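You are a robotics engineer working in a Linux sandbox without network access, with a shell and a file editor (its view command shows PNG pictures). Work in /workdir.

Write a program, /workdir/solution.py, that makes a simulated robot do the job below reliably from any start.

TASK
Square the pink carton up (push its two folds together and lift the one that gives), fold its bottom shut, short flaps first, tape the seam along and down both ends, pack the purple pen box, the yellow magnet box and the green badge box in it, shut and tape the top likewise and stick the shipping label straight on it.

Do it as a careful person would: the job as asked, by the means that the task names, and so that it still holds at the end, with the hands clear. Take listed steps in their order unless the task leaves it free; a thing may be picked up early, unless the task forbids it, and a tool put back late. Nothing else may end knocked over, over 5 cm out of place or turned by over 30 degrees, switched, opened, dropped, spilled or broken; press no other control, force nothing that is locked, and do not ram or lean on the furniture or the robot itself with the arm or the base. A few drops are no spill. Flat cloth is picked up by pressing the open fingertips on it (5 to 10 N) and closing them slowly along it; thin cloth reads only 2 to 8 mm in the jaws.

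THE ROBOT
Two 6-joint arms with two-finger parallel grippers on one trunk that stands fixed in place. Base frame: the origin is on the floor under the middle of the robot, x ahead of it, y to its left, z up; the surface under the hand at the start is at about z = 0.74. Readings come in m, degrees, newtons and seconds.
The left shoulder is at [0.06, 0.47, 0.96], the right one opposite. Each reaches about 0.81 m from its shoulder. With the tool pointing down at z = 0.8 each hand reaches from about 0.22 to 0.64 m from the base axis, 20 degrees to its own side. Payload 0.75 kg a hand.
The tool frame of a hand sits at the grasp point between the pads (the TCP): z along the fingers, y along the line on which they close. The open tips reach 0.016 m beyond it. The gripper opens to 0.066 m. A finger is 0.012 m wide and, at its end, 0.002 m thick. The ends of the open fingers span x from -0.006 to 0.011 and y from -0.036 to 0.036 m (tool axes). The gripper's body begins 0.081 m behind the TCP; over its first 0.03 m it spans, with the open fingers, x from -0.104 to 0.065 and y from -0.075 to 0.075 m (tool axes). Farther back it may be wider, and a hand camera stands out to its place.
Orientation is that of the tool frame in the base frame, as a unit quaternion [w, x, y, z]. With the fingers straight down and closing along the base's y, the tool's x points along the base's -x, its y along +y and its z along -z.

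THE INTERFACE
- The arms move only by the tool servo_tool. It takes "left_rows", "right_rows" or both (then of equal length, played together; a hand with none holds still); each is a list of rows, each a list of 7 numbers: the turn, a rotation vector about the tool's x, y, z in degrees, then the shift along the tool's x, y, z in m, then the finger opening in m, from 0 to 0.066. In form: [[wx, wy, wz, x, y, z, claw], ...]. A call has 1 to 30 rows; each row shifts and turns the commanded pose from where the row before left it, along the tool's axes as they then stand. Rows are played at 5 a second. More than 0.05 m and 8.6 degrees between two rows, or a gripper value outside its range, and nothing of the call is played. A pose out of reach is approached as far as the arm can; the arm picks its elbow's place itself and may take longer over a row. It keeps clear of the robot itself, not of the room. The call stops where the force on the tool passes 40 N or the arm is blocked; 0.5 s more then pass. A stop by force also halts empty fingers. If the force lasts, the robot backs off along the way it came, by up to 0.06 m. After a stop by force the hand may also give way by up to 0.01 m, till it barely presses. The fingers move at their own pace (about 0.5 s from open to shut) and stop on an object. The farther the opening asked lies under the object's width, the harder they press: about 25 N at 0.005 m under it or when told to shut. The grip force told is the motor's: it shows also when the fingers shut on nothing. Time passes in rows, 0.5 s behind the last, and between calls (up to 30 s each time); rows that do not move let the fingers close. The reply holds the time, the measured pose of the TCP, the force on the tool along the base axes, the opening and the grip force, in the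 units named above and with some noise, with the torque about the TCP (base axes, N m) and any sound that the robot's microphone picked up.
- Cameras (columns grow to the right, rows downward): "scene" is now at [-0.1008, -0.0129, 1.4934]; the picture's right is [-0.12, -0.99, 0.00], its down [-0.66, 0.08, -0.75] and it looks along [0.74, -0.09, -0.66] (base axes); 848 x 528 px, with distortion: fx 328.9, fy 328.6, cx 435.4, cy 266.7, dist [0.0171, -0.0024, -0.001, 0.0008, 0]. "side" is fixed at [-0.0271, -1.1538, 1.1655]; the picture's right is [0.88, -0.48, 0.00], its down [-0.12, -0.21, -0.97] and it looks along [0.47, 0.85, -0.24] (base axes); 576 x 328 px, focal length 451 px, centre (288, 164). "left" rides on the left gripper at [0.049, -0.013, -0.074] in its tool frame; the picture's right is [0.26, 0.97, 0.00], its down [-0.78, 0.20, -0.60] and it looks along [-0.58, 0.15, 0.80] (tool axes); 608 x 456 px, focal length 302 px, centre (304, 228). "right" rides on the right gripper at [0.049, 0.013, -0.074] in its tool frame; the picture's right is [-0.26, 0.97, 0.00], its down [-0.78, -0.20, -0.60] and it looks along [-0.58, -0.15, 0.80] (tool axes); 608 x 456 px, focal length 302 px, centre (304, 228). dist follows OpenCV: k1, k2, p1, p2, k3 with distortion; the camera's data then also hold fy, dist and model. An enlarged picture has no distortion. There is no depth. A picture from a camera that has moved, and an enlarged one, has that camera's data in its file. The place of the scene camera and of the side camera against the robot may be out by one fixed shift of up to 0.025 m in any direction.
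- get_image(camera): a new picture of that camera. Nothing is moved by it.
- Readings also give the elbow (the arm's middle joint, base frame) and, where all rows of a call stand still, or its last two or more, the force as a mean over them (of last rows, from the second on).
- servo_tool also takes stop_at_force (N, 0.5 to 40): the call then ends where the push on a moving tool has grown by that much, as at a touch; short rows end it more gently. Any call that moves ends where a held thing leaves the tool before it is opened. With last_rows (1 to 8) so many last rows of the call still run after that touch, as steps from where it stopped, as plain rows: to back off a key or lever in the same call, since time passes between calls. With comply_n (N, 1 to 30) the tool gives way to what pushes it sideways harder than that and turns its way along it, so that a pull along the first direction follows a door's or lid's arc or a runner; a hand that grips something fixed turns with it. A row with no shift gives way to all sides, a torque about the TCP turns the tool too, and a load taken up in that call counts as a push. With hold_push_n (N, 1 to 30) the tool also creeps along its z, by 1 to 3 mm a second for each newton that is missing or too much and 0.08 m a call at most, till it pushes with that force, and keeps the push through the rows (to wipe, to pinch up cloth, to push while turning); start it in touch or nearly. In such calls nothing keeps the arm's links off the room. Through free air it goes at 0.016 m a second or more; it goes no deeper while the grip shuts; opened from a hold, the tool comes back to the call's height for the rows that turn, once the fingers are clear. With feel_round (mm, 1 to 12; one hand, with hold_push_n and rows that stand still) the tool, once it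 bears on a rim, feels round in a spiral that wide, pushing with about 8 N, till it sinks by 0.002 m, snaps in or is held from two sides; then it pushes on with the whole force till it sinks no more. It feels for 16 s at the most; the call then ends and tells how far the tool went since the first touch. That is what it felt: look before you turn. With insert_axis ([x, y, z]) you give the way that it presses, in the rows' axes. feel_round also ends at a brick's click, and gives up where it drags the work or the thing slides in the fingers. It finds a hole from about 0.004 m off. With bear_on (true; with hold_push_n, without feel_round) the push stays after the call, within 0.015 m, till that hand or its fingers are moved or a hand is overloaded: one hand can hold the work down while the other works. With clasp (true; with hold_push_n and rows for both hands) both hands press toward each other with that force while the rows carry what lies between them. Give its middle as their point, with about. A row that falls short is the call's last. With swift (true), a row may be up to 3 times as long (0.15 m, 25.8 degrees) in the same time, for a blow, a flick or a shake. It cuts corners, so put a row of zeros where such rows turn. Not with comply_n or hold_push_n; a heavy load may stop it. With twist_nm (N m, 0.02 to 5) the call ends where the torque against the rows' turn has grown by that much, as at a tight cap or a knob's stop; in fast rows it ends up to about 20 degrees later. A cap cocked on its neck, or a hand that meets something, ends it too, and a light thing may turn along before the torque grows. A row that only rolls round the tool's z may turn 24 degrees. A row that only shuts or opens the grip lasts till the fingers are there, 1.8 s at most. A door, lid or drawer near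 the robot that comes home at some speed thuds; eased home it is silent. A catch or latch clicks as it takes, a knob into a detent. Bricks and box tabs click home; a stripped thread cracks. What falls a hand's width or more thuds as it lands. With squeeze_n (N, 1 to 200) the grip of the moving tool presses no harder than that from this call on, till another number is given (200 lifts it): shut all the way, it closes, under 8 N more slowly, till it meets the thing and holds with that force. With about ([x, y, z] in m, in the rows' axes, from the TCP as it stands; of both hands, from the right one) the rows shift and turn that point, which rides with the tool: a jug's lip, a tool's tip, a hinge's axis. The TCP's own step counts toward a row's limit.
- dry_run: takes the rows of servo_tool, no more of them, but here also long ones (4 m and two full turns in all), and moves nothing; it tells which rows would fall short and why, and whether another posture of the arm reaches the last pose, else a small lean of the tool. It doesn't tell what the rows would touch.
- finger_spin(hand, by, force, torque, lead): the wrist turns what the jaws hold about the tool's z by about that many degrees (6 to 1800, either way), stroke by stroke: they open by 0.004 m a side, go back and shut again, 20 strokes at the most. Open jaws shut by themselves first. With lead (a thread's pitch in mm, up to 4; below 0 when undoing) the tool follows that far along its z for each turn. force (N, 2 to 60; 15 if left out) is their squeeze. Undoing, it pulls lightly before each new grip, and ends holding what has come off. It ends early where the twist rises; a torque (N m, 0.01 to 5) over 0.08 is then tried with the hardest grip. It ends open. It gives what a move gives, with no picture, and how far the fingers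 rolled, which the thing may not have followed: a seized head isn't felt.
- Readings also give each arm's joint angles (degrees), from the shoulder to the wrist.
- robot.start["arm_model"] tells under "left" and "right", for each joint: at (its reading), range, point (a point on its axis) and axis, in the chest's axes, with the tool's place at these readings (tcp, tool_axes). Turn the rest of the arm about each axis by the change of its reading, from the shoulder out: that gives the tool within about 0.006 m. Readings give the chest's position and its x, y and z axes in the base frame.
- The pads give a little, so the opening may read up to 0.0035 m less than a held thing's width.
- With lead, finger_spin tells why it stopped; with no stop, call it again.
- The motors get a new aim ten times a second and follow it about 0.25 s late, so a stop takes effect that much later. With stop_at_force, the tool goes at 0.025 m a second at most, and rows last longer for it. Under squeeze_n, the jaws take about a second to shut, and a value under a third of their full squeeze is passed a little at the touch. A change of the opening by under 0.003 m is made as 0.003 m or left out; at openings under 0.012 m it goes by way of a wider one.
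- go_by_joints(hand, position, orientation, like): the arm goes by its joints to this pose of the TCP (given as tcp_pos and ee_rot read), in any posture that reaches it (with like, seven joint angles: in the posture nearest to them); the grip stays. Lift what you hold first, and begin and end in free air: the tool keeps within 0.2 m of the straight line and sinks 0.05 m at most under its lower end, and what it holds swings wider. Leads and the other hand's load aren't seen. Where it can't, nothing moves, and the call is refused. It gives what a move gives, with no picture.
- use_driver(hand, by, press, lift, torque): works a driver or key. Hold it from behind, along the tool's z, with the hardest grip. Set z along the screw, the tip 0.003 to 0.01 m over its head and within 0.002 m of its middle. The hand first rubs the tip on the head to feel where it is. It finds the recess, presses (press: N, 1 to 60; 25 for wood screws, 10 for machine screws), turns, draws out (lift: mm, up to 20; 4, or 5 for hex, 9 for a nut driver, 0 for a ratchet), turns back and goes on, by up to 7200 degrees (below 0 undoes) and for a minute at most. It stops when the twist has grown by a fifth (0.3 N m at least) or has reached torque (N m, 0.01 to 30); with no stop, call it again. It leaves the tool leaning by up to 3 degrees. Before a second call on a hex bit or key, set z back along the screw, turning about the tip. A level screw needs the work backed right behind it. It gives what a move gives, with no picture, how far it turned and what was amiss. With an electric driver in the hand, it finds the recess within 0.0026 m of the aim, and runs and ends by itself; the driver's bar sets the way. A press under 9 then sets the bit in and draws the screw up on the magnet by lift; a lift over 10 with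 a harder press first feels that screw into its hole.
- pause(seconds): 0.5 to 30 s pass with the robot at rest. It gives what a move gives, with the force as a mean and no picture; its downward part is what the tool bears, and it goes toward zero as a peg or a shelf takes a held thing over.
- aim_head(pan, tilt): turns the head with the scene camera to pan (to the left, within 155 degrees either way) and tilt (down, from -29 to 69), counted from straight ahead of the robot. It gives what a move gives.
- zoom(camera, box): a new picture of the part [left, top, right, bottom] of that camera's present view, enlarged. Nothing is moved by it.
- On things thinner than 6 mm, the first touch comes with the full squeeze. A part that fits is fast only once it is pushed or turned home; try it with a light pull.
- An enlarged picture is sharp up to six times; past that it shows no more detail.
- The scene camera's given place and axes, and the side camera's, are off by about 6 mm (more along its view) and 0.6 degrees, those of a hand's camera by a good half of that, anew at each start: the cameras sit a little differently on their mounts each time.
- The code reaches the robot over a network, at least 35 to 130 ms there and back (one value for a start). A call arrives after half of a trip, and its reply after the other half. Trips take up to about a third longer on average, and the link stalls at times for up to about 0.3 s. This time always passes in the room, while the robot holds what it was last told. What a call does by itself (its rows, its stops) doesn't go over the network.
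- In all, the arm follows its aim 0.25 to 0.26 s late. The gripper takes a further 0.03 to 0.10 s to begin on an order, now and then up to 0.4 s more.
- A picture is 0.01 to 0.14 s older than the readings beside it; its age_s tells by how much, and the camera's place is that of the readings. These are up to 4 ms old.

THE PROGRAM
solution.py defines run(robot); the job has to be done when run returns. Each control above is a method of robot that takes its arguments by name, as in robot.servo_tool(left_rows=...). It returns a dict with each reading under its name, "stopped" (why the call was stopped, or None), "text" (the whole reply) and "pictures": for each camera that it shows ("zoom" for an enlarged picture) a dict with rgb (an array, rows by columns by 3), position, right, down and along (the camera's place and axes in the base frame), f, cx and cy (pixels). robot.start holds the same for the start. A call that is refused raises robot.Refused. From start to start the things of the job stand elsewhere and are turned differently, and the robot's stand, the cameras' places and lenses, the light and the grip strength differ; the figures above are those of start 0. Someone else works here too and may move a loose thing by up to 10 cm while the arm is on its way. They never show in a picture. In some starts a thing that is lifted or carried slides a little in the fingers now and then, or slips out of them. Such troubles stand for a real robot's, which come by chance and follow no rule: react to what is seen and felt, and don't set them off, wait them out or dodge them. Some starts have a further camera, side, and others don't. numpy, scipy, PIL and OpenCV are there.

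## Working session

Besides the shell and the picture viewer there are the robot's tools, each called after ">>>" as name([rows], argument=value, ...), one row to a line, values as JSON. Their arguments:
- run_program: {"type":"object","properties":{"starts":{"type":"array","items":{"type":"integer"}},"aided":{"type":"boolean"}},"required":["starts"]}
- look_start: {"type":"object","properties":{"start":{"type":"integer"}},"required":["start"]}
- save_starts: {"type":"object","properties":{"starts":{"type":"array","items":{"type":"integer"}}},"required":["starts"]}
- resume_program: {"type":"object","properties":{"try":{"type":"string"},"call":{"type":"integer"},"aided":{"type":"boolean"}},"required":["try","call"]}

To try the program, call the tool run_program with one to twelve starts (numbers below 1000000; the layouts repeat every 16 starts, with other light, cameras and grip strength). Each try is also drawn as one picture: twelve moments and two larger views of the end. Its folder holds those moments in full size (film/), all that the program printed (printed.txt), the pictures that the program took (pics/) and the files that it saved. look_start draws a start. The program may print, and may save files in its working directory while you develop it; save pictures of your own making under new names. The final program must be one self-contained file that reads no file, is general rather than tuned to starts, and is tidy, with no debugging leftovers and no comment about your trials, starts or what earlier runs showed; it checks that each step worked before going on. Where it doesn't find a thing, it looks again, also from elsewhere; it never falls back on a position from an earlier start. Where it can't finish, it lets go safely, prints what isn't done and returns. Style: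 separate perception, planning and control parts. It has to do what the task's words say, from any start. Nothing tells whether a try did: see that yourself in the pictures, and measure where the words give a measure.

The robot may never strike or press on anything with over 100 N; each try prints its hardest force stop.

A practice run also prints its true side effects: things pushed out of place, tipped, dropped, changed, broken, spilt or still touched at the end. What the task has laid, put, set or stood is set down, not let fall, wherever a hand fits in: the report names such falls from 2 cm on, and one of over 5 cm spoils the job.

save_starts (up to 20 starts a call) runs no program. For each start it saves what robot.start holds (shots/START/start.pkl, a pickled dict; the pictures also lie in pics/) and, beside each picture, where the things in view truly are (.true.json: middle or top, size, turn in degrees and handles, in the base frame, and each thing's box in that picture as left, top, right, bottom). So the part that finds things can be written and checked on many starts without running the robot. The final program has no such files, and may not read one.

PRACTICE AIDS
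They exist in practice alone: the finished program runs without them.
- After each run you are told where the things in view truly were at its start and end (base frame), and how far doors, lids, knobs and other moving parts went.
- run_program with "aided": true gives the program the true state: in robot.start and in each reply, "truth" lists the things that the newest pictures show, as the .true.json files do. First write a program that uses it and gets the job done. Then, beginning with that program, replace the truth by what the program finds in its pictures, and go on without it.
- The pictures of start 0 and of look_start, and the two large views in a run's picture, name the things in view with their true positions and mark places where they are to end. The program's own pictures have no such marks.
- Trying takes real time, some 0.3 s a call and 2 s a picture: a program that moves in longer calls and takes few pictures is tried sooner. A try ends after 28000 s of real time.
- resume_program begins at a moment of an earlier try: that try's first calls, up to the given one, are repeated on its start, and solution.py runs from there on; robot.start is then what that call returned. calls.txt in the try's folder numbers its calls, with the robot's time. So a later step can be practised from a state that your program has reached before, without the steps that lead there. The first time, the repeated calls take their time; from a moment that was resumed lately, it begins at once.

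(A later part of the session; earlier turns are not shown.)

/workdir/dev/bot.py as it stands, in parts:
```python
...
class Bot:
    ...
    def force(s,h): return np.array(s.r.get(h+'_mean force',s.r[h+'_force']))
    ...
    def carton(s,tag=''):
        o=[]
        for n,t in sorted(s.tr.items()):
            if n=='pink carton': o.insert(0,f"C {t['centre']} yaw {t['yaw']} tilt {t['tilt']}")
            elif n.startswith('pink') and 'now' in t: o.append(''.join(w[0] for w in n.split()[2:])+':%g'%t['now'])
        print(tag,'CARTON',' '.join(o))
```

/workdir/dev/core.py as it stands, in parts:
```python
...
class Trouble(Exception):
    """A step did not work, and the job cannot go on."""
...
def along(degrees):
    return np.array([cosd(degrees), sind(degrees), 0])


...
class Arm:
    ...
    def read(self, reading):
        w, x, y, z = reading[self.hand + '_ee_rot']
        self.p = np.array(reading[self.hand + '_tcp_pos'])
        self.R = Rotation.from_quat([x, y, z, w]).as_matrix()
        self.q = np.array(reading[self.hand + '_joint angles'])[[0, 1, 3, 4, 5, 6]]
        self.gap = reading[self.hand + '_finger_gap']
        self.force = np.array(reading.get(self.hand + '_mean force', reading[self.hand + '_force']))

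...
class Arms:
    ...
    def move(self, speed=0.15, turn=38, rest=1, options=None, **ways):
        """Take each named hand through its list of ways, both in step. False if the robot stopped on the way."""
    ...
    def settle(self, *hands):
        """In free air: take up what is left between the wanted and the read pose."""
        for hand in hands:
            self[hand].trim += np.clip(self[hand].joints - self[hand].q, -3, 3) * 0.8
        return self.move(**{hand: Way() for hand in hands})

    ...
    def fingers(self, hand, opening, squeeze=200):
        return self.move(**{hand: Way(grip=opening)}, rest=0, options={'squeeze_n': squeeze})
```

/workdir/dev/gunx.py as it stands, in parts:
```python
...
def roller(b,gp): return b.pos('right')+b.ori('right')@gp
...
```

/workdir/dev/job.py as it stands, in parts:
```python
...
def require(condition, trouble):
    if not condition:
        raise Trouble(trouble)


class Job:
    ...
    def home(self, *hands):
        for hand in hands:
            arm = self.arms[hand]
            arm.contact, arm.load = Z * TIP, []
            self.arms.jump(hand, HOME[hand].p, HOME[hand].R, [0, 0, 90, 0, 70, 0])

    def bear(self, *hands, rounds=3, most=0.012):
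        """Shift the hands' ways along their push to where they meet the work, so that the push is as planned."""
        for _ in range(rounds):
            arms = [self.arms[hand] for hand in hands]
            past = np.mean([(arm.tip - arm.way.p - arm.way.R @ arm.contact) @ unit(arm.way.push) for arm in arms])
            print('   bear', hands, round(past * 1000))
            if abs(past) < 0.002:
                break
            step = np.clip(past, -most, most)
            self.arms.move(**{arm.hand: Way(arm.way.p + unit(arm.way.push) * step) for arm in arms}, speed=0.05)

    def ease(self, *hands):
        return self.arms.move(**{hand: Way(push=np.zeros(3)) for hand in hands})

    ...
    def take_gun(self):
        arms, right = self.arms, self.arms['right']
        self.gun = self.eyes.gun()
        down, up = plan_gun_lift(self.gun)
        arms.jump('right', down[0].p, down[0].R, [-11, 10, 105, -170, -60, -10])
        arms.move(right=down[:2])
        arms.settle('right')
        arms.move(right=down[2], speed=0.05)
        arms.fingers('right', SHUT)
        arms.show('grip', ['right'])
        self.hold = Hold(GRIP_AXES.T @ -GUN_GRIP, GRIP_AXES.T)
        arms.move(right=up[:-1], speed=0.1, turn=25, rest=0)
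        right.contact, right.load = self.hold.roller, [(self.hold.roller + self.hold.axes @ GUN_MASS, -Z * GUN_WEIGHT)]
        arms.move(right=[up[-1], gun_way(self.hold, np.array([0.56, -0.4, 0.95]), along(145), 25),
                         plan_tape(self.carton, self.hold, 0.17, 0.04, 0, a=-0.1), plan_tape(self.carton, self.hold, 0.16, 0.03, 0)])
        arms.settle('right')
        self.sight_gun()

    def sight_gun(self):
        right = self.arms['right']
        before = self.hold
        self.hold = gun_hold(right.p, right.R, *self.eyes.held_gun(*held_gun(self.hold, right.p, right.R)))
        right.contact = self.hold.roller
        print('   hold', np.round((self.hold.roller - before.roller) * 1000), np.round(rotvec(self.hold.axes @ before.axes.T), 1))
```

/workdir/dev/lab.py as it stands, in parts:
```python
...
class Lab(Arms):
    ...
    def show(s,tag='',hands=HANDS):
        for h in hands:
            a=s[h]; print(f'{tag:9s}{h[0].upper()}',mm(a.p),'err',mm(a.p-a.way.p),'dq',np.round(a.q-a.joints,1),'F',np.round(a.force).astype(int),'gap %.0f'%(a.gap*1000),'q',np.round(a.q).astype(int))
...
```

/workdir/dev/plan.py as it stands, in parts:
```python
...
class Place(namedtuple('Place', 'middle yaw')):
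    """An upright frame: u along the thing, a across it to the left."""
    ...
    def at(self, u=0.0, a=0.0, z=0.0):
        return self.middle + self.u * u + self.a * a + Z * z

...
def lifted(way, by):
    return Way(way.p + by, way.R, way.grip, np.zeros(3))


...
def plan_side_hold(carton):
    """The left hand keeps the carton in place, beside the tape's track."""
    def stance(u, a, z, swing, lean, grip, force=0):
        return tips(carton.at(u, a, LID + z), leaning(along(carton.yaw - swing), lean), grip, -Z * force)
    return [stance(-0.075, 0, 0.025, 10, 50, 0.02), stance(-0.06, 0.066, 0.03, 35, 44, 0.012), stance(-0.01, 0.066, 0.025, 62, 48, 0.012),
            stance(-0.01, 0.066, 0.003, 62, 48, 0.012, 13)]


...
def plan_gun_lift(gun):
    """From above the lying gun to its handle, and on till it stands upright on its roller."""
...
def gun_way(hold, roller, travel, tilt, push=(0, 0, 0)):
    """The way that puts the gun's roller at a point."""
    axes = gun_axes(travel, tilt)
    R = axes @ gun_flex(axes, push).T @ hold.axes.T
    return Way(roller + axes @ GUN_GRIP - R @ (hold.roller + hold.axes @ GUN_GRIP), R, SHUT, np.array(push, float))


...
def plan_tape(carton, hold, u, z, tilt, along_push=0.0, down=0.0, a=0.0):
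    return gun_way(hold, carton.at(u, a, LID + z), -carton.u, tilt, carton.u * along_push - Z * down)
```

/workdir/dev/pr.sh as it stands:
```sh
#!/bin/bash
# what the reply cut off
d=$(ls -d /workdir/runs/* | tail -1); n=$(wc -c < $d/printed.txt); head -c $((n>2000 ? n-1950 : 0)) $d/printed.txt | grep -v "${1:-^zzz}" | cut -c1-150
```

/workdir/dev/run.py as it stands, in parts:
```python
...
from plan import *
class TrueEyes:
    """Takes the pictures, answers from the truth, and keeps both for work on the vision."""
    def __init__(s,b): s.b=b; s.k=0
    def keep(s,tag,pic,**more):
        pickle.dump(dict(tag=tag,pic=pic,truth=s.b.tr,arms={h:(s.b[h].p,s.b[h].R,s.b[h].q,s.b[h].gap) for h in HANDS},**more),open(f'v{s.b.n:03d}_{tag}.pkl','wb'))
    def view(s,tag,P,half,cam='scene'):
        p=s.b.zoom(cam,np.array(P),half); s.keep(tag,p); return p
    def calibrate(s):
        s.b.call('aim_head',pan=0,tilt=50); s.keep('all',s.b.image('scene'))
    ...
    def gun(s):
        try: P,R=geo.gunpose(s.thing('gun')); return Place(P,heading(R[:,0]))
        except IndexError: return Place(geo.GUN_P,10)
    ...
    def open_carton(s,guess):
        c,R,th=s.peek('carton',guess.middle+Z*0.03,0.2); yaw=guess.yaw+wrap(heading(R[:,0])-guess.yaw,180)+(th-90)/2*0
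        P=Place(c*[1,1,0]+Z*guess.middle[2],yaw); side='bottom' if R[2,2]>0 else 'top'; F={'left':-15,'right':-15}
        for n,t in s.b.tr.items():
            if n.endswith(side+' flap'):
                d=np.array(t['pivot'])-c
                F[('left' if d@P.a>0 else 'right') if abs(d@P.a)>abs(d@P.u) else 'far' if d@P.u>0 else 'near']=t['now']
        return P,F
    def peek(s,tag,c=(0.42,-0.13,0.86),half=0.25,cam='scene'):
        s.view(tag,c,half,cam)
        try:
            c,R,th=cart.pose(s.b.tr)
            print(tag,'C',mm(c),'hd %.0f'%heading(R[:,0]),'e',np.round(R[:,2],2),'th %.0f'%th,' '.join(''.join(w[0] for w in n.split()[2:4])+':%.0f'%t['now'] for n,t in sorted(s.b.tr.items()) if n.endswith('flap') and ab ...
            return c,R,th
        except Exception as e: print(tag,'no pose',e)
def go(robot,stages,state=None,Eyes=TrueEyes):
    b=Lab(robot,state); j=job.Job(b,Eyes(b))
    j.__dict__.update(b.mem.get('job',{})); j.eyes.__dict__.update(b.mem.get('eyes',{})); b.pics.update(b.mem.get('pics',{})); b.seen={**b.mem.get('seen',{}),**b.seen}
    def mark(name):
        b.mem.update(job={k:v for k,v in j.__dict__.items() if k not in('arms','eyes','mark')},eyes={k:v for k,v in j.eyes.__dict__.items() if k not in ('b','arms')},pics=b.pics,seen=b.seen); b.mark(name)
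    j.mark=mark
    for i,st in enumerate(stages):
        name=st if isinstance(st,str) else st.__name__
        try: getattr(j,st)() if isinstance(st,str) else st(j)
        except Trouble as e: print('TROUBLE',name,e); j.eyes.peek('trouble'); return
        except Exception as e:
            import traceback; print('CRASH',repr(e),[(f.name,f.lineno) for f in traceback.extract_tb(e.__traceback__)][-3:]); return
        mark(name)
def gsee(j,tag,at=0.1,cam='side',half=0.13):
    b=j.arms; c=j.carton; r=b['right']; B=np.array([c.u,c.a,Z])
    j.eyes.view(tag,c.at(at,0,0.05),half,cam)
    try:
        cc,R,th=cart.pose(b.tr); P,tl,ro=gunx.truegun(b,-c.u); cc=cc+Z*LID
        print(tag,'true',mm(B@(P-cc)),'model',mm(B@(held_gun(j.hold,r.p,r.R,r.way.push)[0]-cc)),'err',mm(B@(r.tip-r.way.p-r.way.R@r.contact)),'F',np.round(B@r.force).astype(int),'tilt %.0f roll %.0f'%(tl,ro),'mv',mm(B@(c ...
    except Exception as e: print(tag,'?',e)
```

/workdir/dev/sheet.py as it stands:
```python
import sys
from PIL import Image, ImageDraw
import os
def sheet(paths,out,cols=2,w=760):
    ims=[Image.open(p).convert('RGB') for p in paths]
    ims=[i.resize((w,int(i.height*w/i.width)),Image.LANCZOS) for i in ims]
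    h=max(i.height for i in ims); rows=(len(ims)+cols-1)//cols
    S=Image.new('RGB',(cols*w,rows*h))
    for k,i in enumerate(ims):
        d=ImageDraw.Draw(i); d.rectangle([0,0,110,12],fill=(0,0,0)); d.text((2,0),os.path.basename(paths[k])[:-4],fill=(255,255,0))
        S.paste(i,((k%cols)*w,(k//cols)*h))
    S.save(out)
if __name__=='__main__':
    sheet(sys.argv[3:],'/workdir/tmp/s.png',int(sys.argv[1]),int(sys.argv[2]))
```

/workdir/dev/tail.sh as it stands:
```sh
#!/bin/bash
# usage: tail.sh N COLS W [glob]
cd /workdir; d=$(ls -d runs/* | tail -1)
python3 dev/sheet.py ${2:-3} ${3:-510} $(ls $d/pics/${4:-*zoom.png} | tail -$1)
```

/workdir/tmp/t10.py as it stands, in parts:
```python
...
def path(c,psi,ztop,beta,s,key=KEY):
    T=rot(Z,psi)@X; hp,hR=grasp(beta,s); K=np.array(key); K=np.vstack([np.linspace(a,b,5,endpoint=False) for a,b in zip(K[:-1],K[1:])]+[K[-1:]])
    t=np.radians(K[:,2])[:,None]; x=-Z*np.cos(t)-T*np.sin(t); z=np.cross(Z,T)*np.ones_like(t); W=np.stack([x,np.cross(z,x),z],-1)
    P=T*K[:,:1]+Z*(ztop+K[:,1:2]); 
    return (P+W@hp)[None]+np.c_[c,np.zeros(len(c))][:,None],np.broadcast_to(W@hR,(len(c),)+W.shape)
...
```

View /workdir/tmp/s.png

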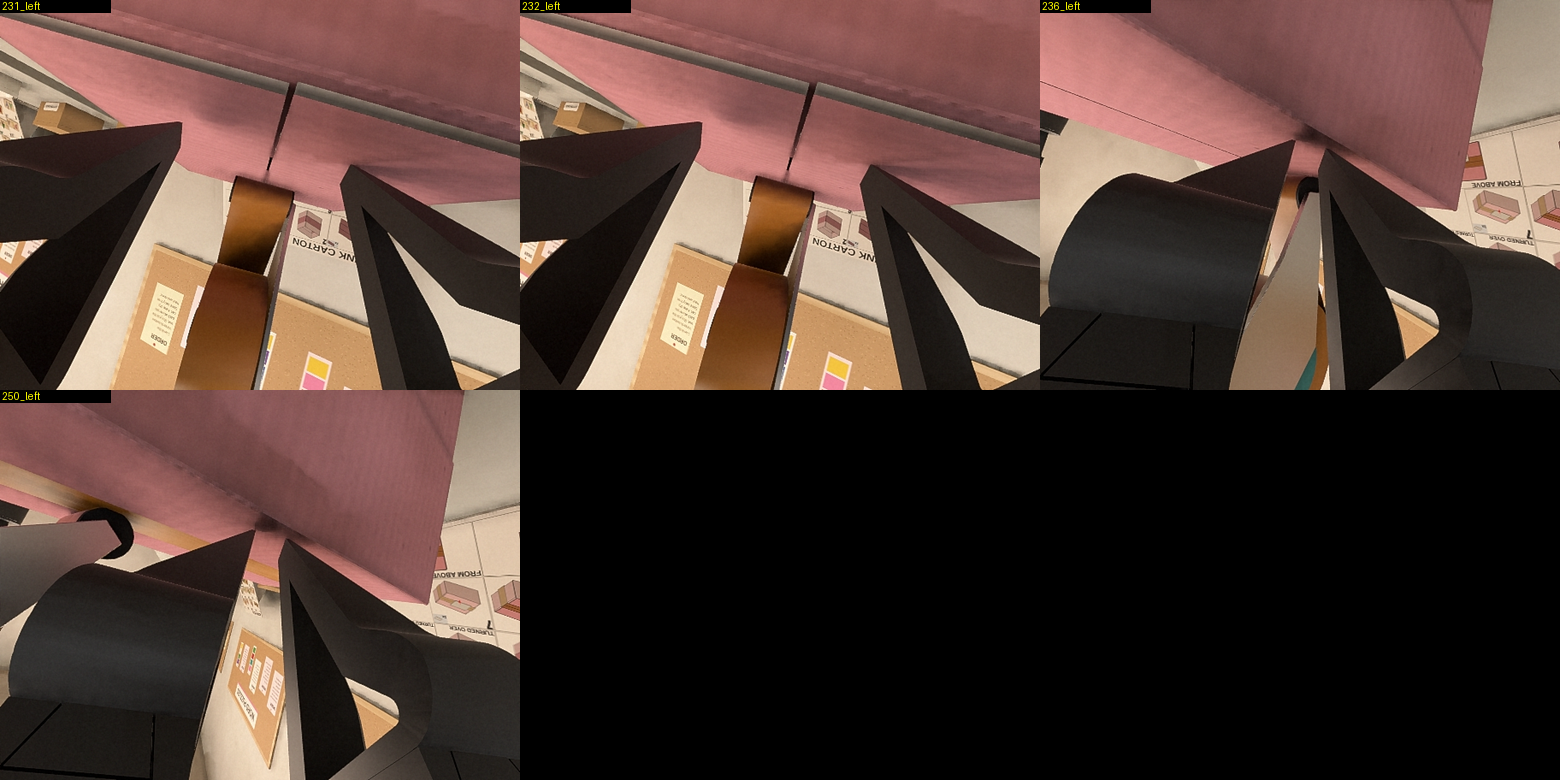

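```bash
cd /workdir; cat > solution.py <<'F'
import sys; sys.path.insert(0,'/workdir/dev')
from run import *
def near(j):
    b=j.arms; r=b['right']; T=lambda *a,**k: plan_tape(j.carton,j.hold,*a,**k)
    for u in np.arange(-.127,-.21,-.012):
        b.move(right=T(u,.012,50,0,6),speed=0.04); gsee(j,'%.0f'%(u*1000),-.1)
        if r.force[2]<-3: break
    j.mark('drop')
    u+=0.008
    b.move(right=T(u,-.016,50,0,0),speed=0.04); gsee(j,'down',-.1)
    b.move(right=T(u+.008,-.02,50,4,1),speed=0.04); gsee(j,'w2',-.1)
    b.move(right=T(u+.008,-.064,50,4,2),speed=0.03); gsee(j,'low',-.1);  b.show('q',['right'])
    j.mark('low'); b.sounds=''
    for t in (42,36,30,24):
        b.move(right=T(u+.008,-.064,t,3,0),turn=12); gsee(j,'cut',-.1)
        if 'snap' in b.sounds: break
    b.move(right=[T(u-.02,-.064,35),T(u-.04,-.04,35),T(u-.05,.03,35)],speed=0.06); gsee(j,'away',-.1,'scene',0.15)
    b.move(right=T(-.15,.06,20,a=-.15)); j.eyes.peek('done',j.carton.middle,.17)
def run(robot): go(robot,[near],'/workdir/runs/073_start15/edge.pkl')
F
```

```text
(no output)
```

>>> resume_program(try="073_start15", call=197, aided=true)

```text
start 15: the program ran to its end; ended at 370 s after 24 calls; force stops 0; side effects: order carton back bottom is still touched; order gun is still touched; picture: runs/074_start15/film.png
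truly, at the start (base frame, m): pink carton middle [0.47, -0.105, 0.742], turned -90.0 degrees; purple pen box middle [0.453, 0.189, 0.755], turned 16.0 degrees; pink carton inside top [0.425, -0.105, 0.828], turned -90.0 degrees; yellow magnet box middle [0.379, 0.06, 0.756], turned 91.0 degrees; green badge box middle [0.477, 0.059, 0.758], turned 7.0 degrees; shipping label middle [0.6, 0.12, 0.815], turned -90.0 degrees; pink carton back bottom flap middle [0.376, -0.275, 0.752], turned to 0.0 degrees (shut 90.0, open 0.0); pink carton front bottom flap middle [0.376, -0.105, 0.742], turned to 0.0 degrees (shut 90.0, open 0.0); pink carton left bottom flap middle [0.38, -0.07, 0.749], turned to 0.0 degrees (shut 90.0, open 0.0); pink carton back wall middle [0.47, -0.275, 0.752], turned to 178.0 degrees (shut 90.0, open 0.0); pink carton right bottom flap middle [0.38, -0.31, 0.745], turned to -0.0 degrees (shut 90.0, open 0.0); pink carton left wall middle [0.47, -0.07, 0.749], turned to 2.0 degrees (shut 90.0, open 0.0); pink carton right wall middle [0.47, -0.31, 0.745], turned to 2.0 degrees (shut 90.0, open 0.0); pink carton back top flap middle [0.564, -0.275, 0.752], turned to 0.0 degrees (shut 90.0, open 0.0); pink carton front top flap middle [0.564, -0.105, 0.742], turned to 0.0 degrees (shut 90.0, open 0.0); pink carton left top flap middle [0.56, -0.07, 0.749], turned to 0.0 degrees (shut 90.0, open 0.0)
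truly, at the end (base frame, m): pink carton middle [0.392, -0.198, 0.876], turned -20.0 degrees; purple pen box middle [0.463, 0.272, 0.755], turned -14.0 degrees; pink carton inside top [0.422, -0.116, 0.921], turned -20.0 degrees; yellow magnet box middle [0.462, 0.373, 0.756], turned 167.0 degrees; green badge box middle [0.382, 0.427, 0.758], turned -13.0 degrees; shipping label middle [0.6, 0.12, 0.815], turned -90.0 degrees; pink carton back bottom flap middle [0.435, -0.075, 0.927], turned to 90.3 degrees (shut 90.0, open 0.0); pink carton back wall middle [0.45, -0.034, 0.876], turned to 89.5 degrees (shut 90.0, open 0.0); pink carton left bottom flap middle [0.347, -0.088, 0.923], turned to 90.0 degrees (shut 90.0, open 0.0); teal tape gun middle [0.204, -0.182, 1.119], turned -31.0 degrees; pink carton front bottom flap middle [0.407, -0.157, 0.927], turned to 90.2 degrees (shut 90.0, open 0.0); pink carton right bottom flap middle [0.495, -0.144, 0.92], turned to 94.0 degrees (shut 90.0, open 0.0); pink carton left wall middle [0.307, -0.074, 0.876], turned to 90.5 degrees (shut 90.0, open 0.0); pink carton back top flap middle [0.45, -0.035, 0.783], turned to 1.0 degrees (shut 90.0, open 0.0); pink carton right wall middle [0.535, -0.158, 0.876], turned to 90.5 degrees (shut 90.0, open 0.0); pink carton left top flap middle [0.307, -0.074, 0.787], turned to 0.0 degrees (shut 90.0, open 0.0)
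truly, parts that move: pink carton back bottom flap turns from 90 (shut) to 0 (open) degrees: 0 at the start, 0 to 90.3 on the way, 90.3 at the end; pink carton front bottom flap turns from 90 (shut) to 0 (open) degrees: 0 at the start, 0 to 90.3 on the way, 90.2 at the end; pink carton left bottom flap turns from 90 (shut) to 0 (open) degrees: 0 at the start, 0 to 90.2 on the way, 90 at the end; pink carton back wall turns from 90 (shut) to 0 (open) degrees: 178 at the start, 89.5 to 178 on the way, 89.5 at the end; pink carton right bottom flap turns from 90 (shut) to 0 (open) degrees: -0 at the start, -0 to 94 on the way, 94 at the end; pink carton left wall turns from 90 (shut) to 0 (open) degrees: 2 at the start, 2 to 90.5 on the way, 90.5 at the end; pink carton right wall turns from 90 (shut) to 0 (open) degrees: 2 at the start, 2 to 90.5 on the way, 90.5 at the end; pink carton back top flap turns from 90 (shut) to 0 (open) degrees: 0 at the start, 0 to 1.1 on the way, 1 at the end
-127 true [-100   -9   10] model [-127    1   13] err [0 2 1] F [ 3 -2  2] tilt 51 roll 2 mv [0 1] hd 0 gap 22
   NOTE ['heard: rip']
-139 true [-110  -10   10] model [-140    1   14] err [0 1 2] F [ 1 -2  3] tilt 52 roll 2 mv [0 1] hd 0 gap 22
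-151 true [-145   -9  -13] model [-163   -2    1] err [-11  -2 -10] F [ 0 -2 -4] tilt 45 roll 2 mv [0 1] hd 0 gap 22
MARK drop call 203 t 351.4
down true [-137   -7  -24] model [-161    5  -15] err [-17   6   1] F [-4  0 -2] tilt 48 roll 2 mv [0 1] hd 0 gap 23
   NOTE ['heard: rip, snap']
w2 true [-139  -17  -39] model [-150    2  -20] err [-3  3 -1] F [-5  0 -2] tilt 45 roll 4 mv [13  1] hd 2 gap 25
low true [-140  -16  -77] model [-147    5  -57] err [-1  6  5] F [-7  1  0] tilt 45 roll 4 mv [13  1] hd 2 gap 25
q        R [ 161   19 1028] err [-2  3  3] dq [ 0.   0.  -0.4 -1.4  0.1 -0.2] F [-6  4  0] gap 25 q [ 90   8 126  41 -48 -88]
MARK low call 209 t 357.4
cut true [-148  -15  -76] model [-156    4  -59] err [-9  6  5] F [-7  2 -4] tilt 38 roll 4 mv [13  1] hd 2 gap 25
cut true [-155  -16  -72] model [-160    6  -58] err [-12   8   7] F [-9  2 -2] tilt 32 roll 5 mv [13  1] hd 2 gap 25
cut true [-160  -13  -68] model [-162    6  -53] err [-14   8  11] F [-9  2  1] tilt 25 roll 4 mv [13  1] hd 2 gap 25
cut true [-168  -13  -63] model [-166    6  -51] err [-17   9  13] F [-9  0  2] tilt 19 roll 4 mv [14  1] hd 2 gap 25
away true [-228  -15    3] model [-218    0   28] err [-3  2 -2] F [ 1 -1 -6] tilt 26 roll 5 mv [21  2] hd 4 gap 25
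done C [ 421 -116  876] hd -20 e [-0. -0.  1.] th 90 bb:90 fb:90 lb:90 rb:94
MARK near call 221 t 369.7
```

```bash
cd /workdir; dev/pr.sh; dev/tail.sh 9 3 520
```

```text
(no output)
```

View /workdir/tmp/s.png

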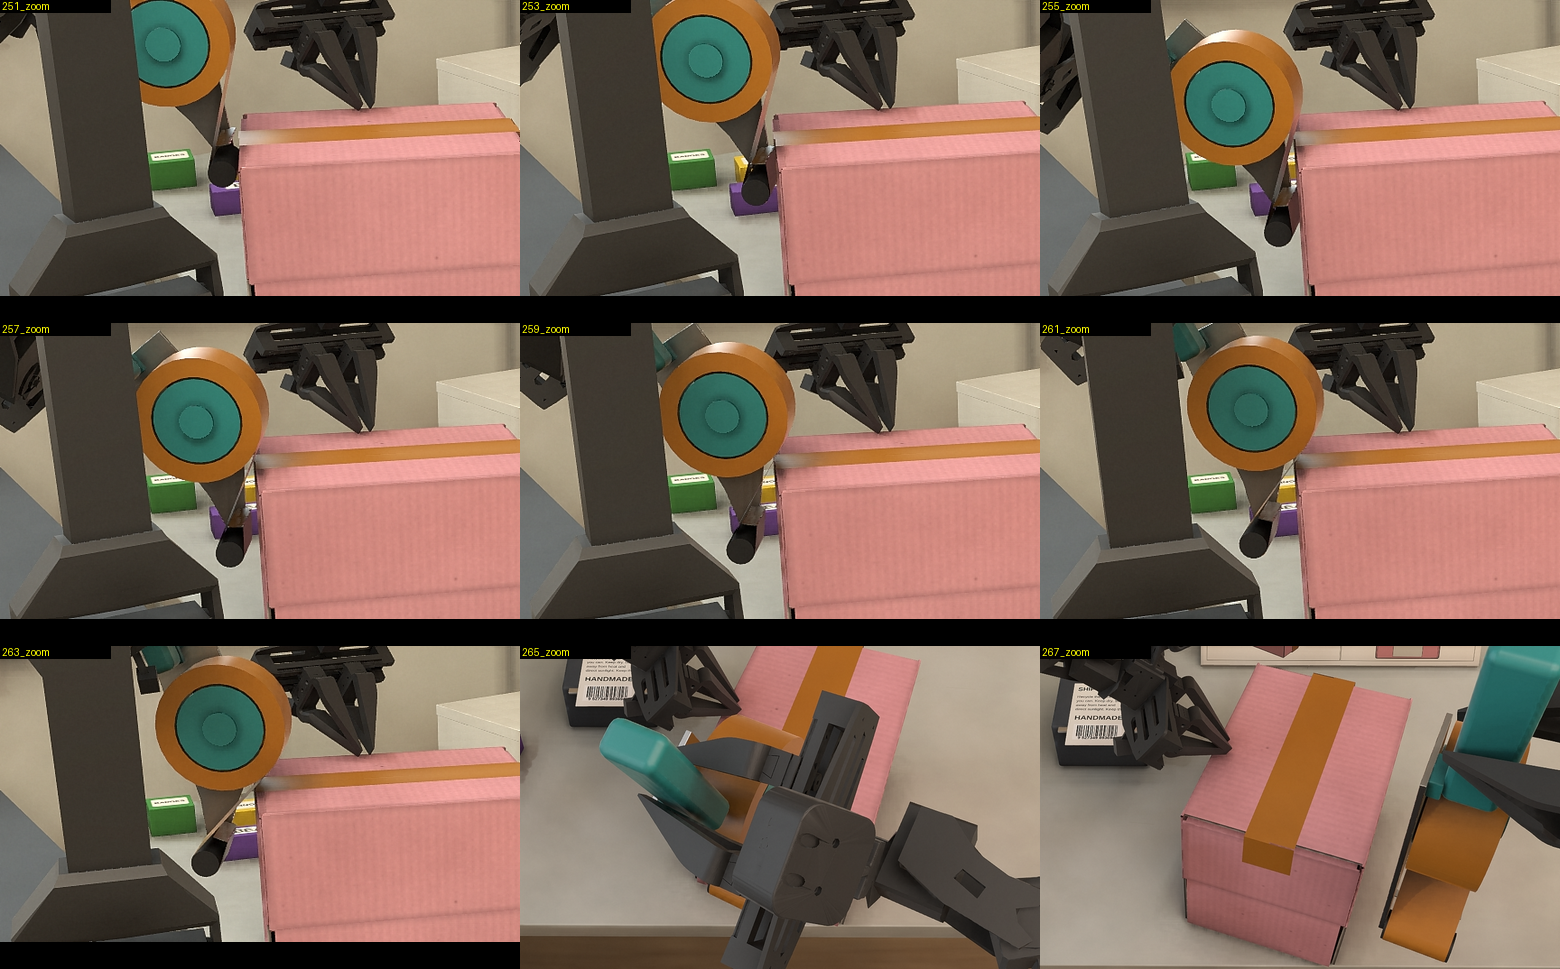

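```bash
cd /workdir
python3 - <<'F'
import re
s=open('/workdir/dev/job.py').read()
s=s.replace('''        """Shift the hands' ways along their push to where they meet the work, so that the push is as planned."""
        for _ in range(rounds):''','''        """Shift the hands' ways along their push to where they meet the work, so that the push is as planned."""
        before = self.arms[hands[0]].way.p
        for _ in range(rounds):''')
s=s.replace('''for arm in arms}, speed=0.05)

    def ease''','''for arm in arms}, speed=0.05)
        return self.arms[hands[0]].way.p - before

    def ease''')
s=s.replace('''                         plan_tape(self.carton, self.hold, 0.17, 0.04, 0, a=-0.1), plan_tape(self.carton, self.hold, 0.16, 0.03, 0)])''','''                         plan_tape(self.carton, self.hold, 0.17, 0.04, 0, a=-0.1), plan_tape(self.carton, self.hold, 0.16, 0.025, -15)])''')
s+='''
    def roll(self, *stances, **how):
        """Take the gun through stances along its track; gives what was heard."""
        self.arms.sounds = ''
        ways = [plan_tape(self.track, self.hold, *stance) for stance in stances]
        require(self.arms.move(right=ways, **{'speed': 0.035, **how}), 'the tape gun was stopped')
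        self.see(str(stances[-1]))
        return self.arms.sounds

    def see(self, tag):
        pass

    def follow_surface(self):
        self.track = Place(self.track.middle + self.bear('right'), self.track.yaw)

    def tape_far_end(self):
        self.track = self.carton
        self.roll((0.152, -0.024, -15), speed=0.06)
        self.arms.settle('right')
        require(any('rip' in self.roll((0.136 - more, -0.024, -15, -3.5), rest=2) for more in (0, 0.007, 0.014, 0.021)),
                'the tape does not take on the far end')
        self.roll((0.136, 0.008, -10, -3, -1.5), (0.132, 0.032, -5, -1.5, -1), (0.108, 0.03, 5, -1), (0.097, 0.014, 12, -1, 1),
                  (0.097, 0.012, 15, -0.5, 6), speed=0.03)
        self.follow_surface()
        self.roll((0.04, 0.012, 25, 0, 6))

    def tape_top(self):
        arms = self.arms
        beside = plan_side_hold(self.carton)
        arms.move(left=beside[:-1], speed=0.12)
        arms.move(left=beside[-1], speed=0.05)
        for u, tilt in ((-0.03, 38), (-0.09, 54)):
            self.follow_surface()
            self.roll((u, 0.012, tilt, 0, 6))
        self.follow_surface()

    def tape_near_end(self):
        arms, right = self.arms, self.arms['right']
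        for u in np.arange(-0.1, -0.2, -0.01):
            self.roll((u, 0.012, 58, 0, 6))
            if right.tip[2] < (right.way.p + right.way.R @ right.contact)[2] - 0.006:
                break
        else:
            raise Trouble('the roller does not find the near edge')
        self.track = Place(self.track.at(u - 0.009 + 0.136), self.track.yaw)
        self.roll((-0.14, -0.014, 59))
        arms.move(left=Way(push=arms['left'].way.push - self.carton.u * 2.5))
        heard = self.roll((-0.136, -0.016, 59, 3.5, 1))
        self.follow_surface()
        heard += self.roll((-0.136, -0.042, 59, 3.5, 1.5), speed=0.03)
        for tilt in (50, 45, 40, 35, 30):
            if 'snap' not in heard:
                heard = self.roll((-0.136, -0.042, tilt, 3), turn=12)
        self.roll((-0.155, -0.04, 42), (-0.18, -0.02, 42), (-0.18, 0.05, 35), speed=0.08)
        arms.move(left=[Way(push=np.zeros(3)), lifted(arms['left'].way, Z * 0.1 + self.carton.a * 0.05)])
        self.home('left')

    def return_gun(self):
        arms, right = self.arms, self.arms['right']
        down, up = plan_gun_lift(self.gun)
        arms.move(right=[plan_tape(self.carton, self.hold, -0.05, 0.06, 25, a=-0.12),
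                         gun_way(self.hold, np.array([0.56, -0.4, 0.95]), along(145), 25), up[-1]])
        arms.move(right=up[-2], speed=0.05)
        right.contact, right.load = Z * TIP, []
        arms.move(right=up[-3::-1] + [down[2]._replace(grip=SHUT, push=-Z * 2)], speed=0.1, turn=25)
        arms.show('laid', ['right'])
        arms.fingers('right', 0.05)
        arms.move(right=down[1::-1], speed=0.1)
        self.home('right')
'''
open('/workdir/dev/job.py','w').write(s)
s=open('/workdir/dev/run.py').read()
s=s.replace("    j.mark=mark\n","    j.mark=mark\n    if SEE: j.see=lambda tag: gsee(j,tag,(b['right'].tip-j.carton.middle)@j.carton.u)\n")
s=s.replace("not in('arms','eyes','mark')","not in('arms','eyes','mark','see')")
s=s.replace("class TrueEyes:","SEE=True\nclass TrueEyes:")
s=s.replace("print(tag,'true'","print(tag.replace(' ','')[:22],'true'")
open('/workdir/dev/run.py','w').write(s)
F
cat > solution.py <<'F'
import sys; sys.path.insert(0,'/workdir/dev')
from run import *
def pre(j):
    b=j.arms; j.carton=j.eyes.open_carton(j.carton)[0]; b.move(right=plan_tape(j.carton,j.hold,.16,.025,-15)); b.settle('right'); j.sight_gun()
def post(j): j.eyes.peek('done',j.carton.middle,.17); j.eyes.view('gun',[.5,-.5,.76],.2); print(j.eyes.gun())
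def run(robot): go(robot,[pre,'tape_far_end','tape_top','tape_near_end','return_gun',post],'/workdir/runs/068_start15/take_gun.pkl')
F
cat dev/pr.sh
```

```text
#!/bin/bash
# what the reply cut off
d=$(ls -d /workdir/runs/* | tail -1); n=$(wc -c < $d/printed.txt); head -c $((n>2000 ? n-1950 : 0)) $d/printed.txt | grep -v "${1:-^zzz}" | cut -c1-150
```

>>> resume_program(try="068_start15", call=165, aided=true)

```text
start 15: the program ran to its end; ended at 377 s after 58 calls; force stops 0; side effects: order gun is still touched; picture: runs/075_start15/film.png
truly, at the start (base frame, m): pink carton middle [0.47, -0.105, 0.742], turned -90.0 degrees; purple pen box middle [0.453, 0.189, 0.755], turned 16.0 degrees; pink carton inside top [0.425, -0.105, 0.828], turned -90.0 degrees; yellow magnet box middle [0.379, 0.06, 0.756], turned 91.0 degrees; green badge box middle [0.477, 0.059, 0.758], turned 7.0 degrees; shipping label middle [0.6, 0.12, 0.815], turned -90.0 degrees; pink carton back bottom flap middle [0.376, -0.275, 0.752], turned to 0.0 degrees (shut 90.0, open 0.0); pink carton front bottom flap middle [0.376, -0.105, 0.742], turned to 0.0 degrees (shut 90.0, open 0.0); pink carton left bottom flap middle [0.38, -0.07, 0.749], turned to 0.0 degrees (shut 90.0, open 0.0); pink carton back wall middle [0.47, -0.275, 0.752], turned to 178.0 degrees (shut 90.0, open 0.0); pink carton right bottom flap middle [0.38, -0.31, 0.745], turned to -0.0 degrees (shut 90.0, open 0.0); pink carton left wall middle [0.47, -0.07, 0.749], turned to 2.0 degrees (shut 90.0, open 0.0); pink carton right wall middle [0.47, -0.31, 0.745], turned to 2.0 degrees (shut 90.0, open 0.0); pink carton back top flap middle [0.564, -0.275, 0.752], turned to 0.0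 degrees (shut 90.0, open 0.0); pink carton front top flap middle [0.564, -0.105, 0.742], turned to 0.0 degrees (shut 90.0, open 0.0); pink carton left top flap middle [0.56, -0.07, 0.749], turned to 0.0 degrees (shut 90.0, open 0.0)
truly, at the end (base frame, m): pink carton middle [0.368, -0.189, 0.876], turned -24.0 degrees; purple pen box middle [0.463, 0.272, 0.755], turned -14.0 degrees; pink carton inside top [0.403, -0.11, 0.921], turned -24.0 degrees; yellow magnet box middle [0.462, 0.373, 0.756], turned 167.0 degrees; green badge box middle [0.382, 0.427, 0.758], turned -13.0 degrees; shipping label middle [0.6, 0.12, 0.815], turned -90.0 degrees; teal tape gun middle [0.182, -0.016, 1.119], turned -39.0 degrees; pink carton left bottom flap middle [0.33, -0.077, 0.923], turned to 90.0 degrees (shut 90.0, open 0.0); pink carton left wall middle [0.29, -0.061, 0.876], turned to 90.7 degrees (shut 90.0, open 0.0); pink carton back bottom flap middle [0.418, -0.069, 0.927], turned to 90.3 degrees (shut 90.0, open 0.0); pink carton front bottom flap middle [0.385, -0.15, 0.927], turned to 90.2 degrees (shut 90.0, open 0.0); pink carton left top flap middle [0.29, -0.061, 0.787], turned to -0.0 degrees (shut 90.0, open 0.0); pink carton back wall middle [0.435, -0.029, 0.876], turned to 89.3 degrees (shut 90.0, open 0.0); pink carton right bottom flap middle [0.474, -0.141, 0.92], turned to 94.0 degrees (shut 90.0, open 0.0)
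truly, parts that move: pink carton back bottom flap turns from 90 (shut) to 0 (open) degrees: 0 at the start, 0 to 90.3 on the way, 90.3 at the end; pink carton front bottom flap turns from 90 (shut) to 0 (open) degrees: 0 at the start, 0 to 90.3 on the way, 90.2 at the end; pink carton left bottom flap turns from 90 (shut) to 0 (open) degrees: 0 at the start, 0 to 90.2 on the way, 90 at the end; pink carton back wall turns from 90 (shut) to 0 (open) degrees: 178 at the start, 89.2 to 178 on the way, 89.3 at the end; pink carton right bottom flap turns from 90 (shut) to 0 (open) degrees: -0 at the start, -0 to 94.1 on the way, 94 at the end; pink carton left wall turns from 90 (shut) to 0 (open) degrees: 2 at the start, 2 to 90.8 on the way, 90.7 at the end; pink carton right wall turns from 90 (shut) to 0 (open) degrees: 2 at the start, 2 to 90.8 on the way, 90.7 at the end; pink carton back top flap turns from 90 (shut) to 0 (open) degrees: 0 at the start, 0 to 0.8 on the way, 0.4 at the end
88  -1  12] err [ 2 -1  0] F [ 2 -3  4] tilt 56 roll 2 mv [-1  1] hd 0 gap 22
   bear ('right',) 0
MARK tape_top call 186 t 343.6
(np.float64(-0.1),0.01 true [-71 -11  10] model [-100    2   11] err [ 0  3 -1] F [ 2 -2  2] tilt 59 roll 2 mv [-1  1] hd 0 gap 22
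   NOTE ['heard: rip']
(np.float64(-0.11),0.0 true [-80 -10  11] model [-111    1   11] err [-1  2  0] F [ 1 -2  1] tilt 60 roll 2 mv [-1  1] hd 0 gap 22
(np.float64(-0.12),0.0 true [-90 -11  10] model [-120    1   11] err [0 2 0] F [ 2 -3  2] tilt 60 roll 2 mv [-1  1] hd 0 gap 22
   NOTE ['heard: rip']
(np.float64(-0.13),0.0 true [-100  -12   11] model [-131    1   11] err [-1  2  0] F [ 3 -2  2] tilt 60 roll 2 mv [-1  1] hd 0 gap 22
(np.float64(-0.1399999 true [-110  -10   10] model [-140    2   11] err [-1  2  0] F [ 2 -2  1] tilt 60 roll 2 mv [-1  1] hd 0 gap 22
(np.float64(-0.1499999 true [-119  -10   11] model [-150    3   12] err [0 4 0] F [ 0 -2  2] tilt 60 roll 2 mv [-1  1] hd 0 gap 22
(np.float64(-0.1599999 true [-150  -11  -21] model [-167   -3   -5] err [ -7  -3 -15] F [ 2 -3 -4] tilt 52 roll 2 mv [-1  1] hd 0 gap 22
(-0.14,-0.014,59) true [-139   -8   -3] model [-176    4  -10] err [-4  5  4] F [ 1 -1 -3] tilt 64 roll 1 mv [-1  1] hd 0 gap 22
(-0.136,-0.016,59,3.5, true [-129   -6    5] model [-171    6   -9] err [-3  7  5] F [-6  0  0] tilt 67 roll 1 mv [0 0] hd 0 gap 22
   bear ('right',) -4
   bear ('right',) 0
(-0.136,-0.042,59,3.5, true [-131   -8    3] model [-172   14  -15] err [-1 14 24] F [-7  2  6] tilt 70 roll 1 mv [0 0] hd 0 gap 22
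(-0.136,-0.042,50,3) true [-131  -10    3] model [-179   14  -17] err [-7 15 23] F [-8  1  2] tilt 62 roll 2 mv [0 0] hd 0 gap 22
(-0.136,-0.042,45,3) true [-131   -9    4] model [-180   15  -14] err [-8 16 27] F [-8  2  4] tilt 57 roll 2 mv [1 1] hd 0 gap 22
(-0.136,-0.042,40,3) true [-131   -9    4] model [-181   16  -11] err [-9 17 30] F [-9  3  7] tilt 52 roll 2 mv [1 1] hd 0 gap 22
(-0.136,-0.042,35,3) true [-130   -9    4] model [-181   17   -8] err [-8 17 34] F [-8  0  9] tilt 47 roll 2 mv [0 0] hd 0 gap 22
(-0.136,-0.042,30,3) true [-132   -8    3] model [-179   18   -4] err [-7 19 38] F [-8  2  9] tilt 41 roll 3 mv [0 0] hd 0 gap 22
(-0.18,0.05,35) true [-190  -25   47] model [-220    3   51] err [-3  3  0] F [-1  0 -6] tilt 39 roll 6 mv [0 0] hd 0 gap 22
MARK tape_near_end call 222 t 377.1
TROUBLE return_gun the right arm does not reach [ 0.522 -0.421  1.035]
trouble C [ 402 -109  876] hd -23 e [ 0. -0.  1.] th 91 bb:90 fb:90 lb:90 rb:94
```

```bash
cd /workdir; dev/pr.sh; dev/tail.sh 9 3 520
```

```text
carton C [ 401 -109  876] hd -24 e [-0.  0.  1.] th 91 bb:90 fb:85 lb:90 rb:94
   hold [ 4. 10.  8.] [-0.2 -2.6  1.3]
MARK pre call 169 t 312.4
(0.152,-0.024,-15) true [155  -1 -21] model [154   0 -21] err [2 0 3] F [-1 -1 -3] tilt -15 roll -0 mv [0 0] hd 0 gap 22
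   NOTE ['heard: rip']
(0.136,-0.024,-15,-3.5 true [134   6 -32] model [135   2 -31] err [-2  2 -8] F [ 8  2 -4] tilt -15 roll -1 mv [-1  0] hd -0 gap 22
   NOTE ['heard: rip']
   NOTE ['heard: rip']
(0.097,0.012,15,-0.5,6 true [104   7  11] model [93  3 13] err [-4  4  0] F [1 2 5] tilt 16 roll -0 mv [-1  1] hd 0 gap 22
   bear ('right',) 0
   NOTE ['heard: rip, rip, rip']
(0.04,0.012,25,0,6) true [57 -1 11] model [47 -2 13] err [ 5 -1  1] F [2 2 3] tilt 26 roll 1 mv [-1  1] hd 0 gap 22
MARK tape_far_end call 180 t 329.3
   bear ('right',) 0
   NOTE ['heard: rip, rip']
(-0.03,0.012,38,0,6) true [-11  -4  11] model [-26   0  14] err [4 0 2] F [1 2 3] tilt 37 roll 2 mv [-1  1] hd 0 gap 22
   bear ('right',) -2
   NOTE ['heard: rip, rip, rip']
(-0.09,0.012,54,0,6) true [-59 -11  11] model [-88  -1  12] err [ 2 -1  0] F [ 2 -3  4] tilt 56 roll 2 mv [-1  1] hd 0 gap 22
   bear ('right',) 0
MARK tape_top call 186 t 343.6
(np.float64(-0.1),0.01 true [-71 -11  10] model [-100    2   11] err [ 0  3 -1] F [ 2 -2  2] tilt 59 roll 2 mv [-1  1] hd 0 gap 22
   NOTE ['heard: rip']
(np.float64(-0.11),0.0 true [-80 -10  11] model [-111    1   11] err [-1  2  0] F [ 1 -2  1] tilt 60 roll 2 mv [-1  1] hd 0 gap 22
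(np.float64(-0.12),0.0 true [-90 -11  10] model [-120    1   11] err [0 2 0] F [ 2 -3  2] tilt 60 roll 2 mv [-1  1] hd 0 gap 22
   NOTE
```

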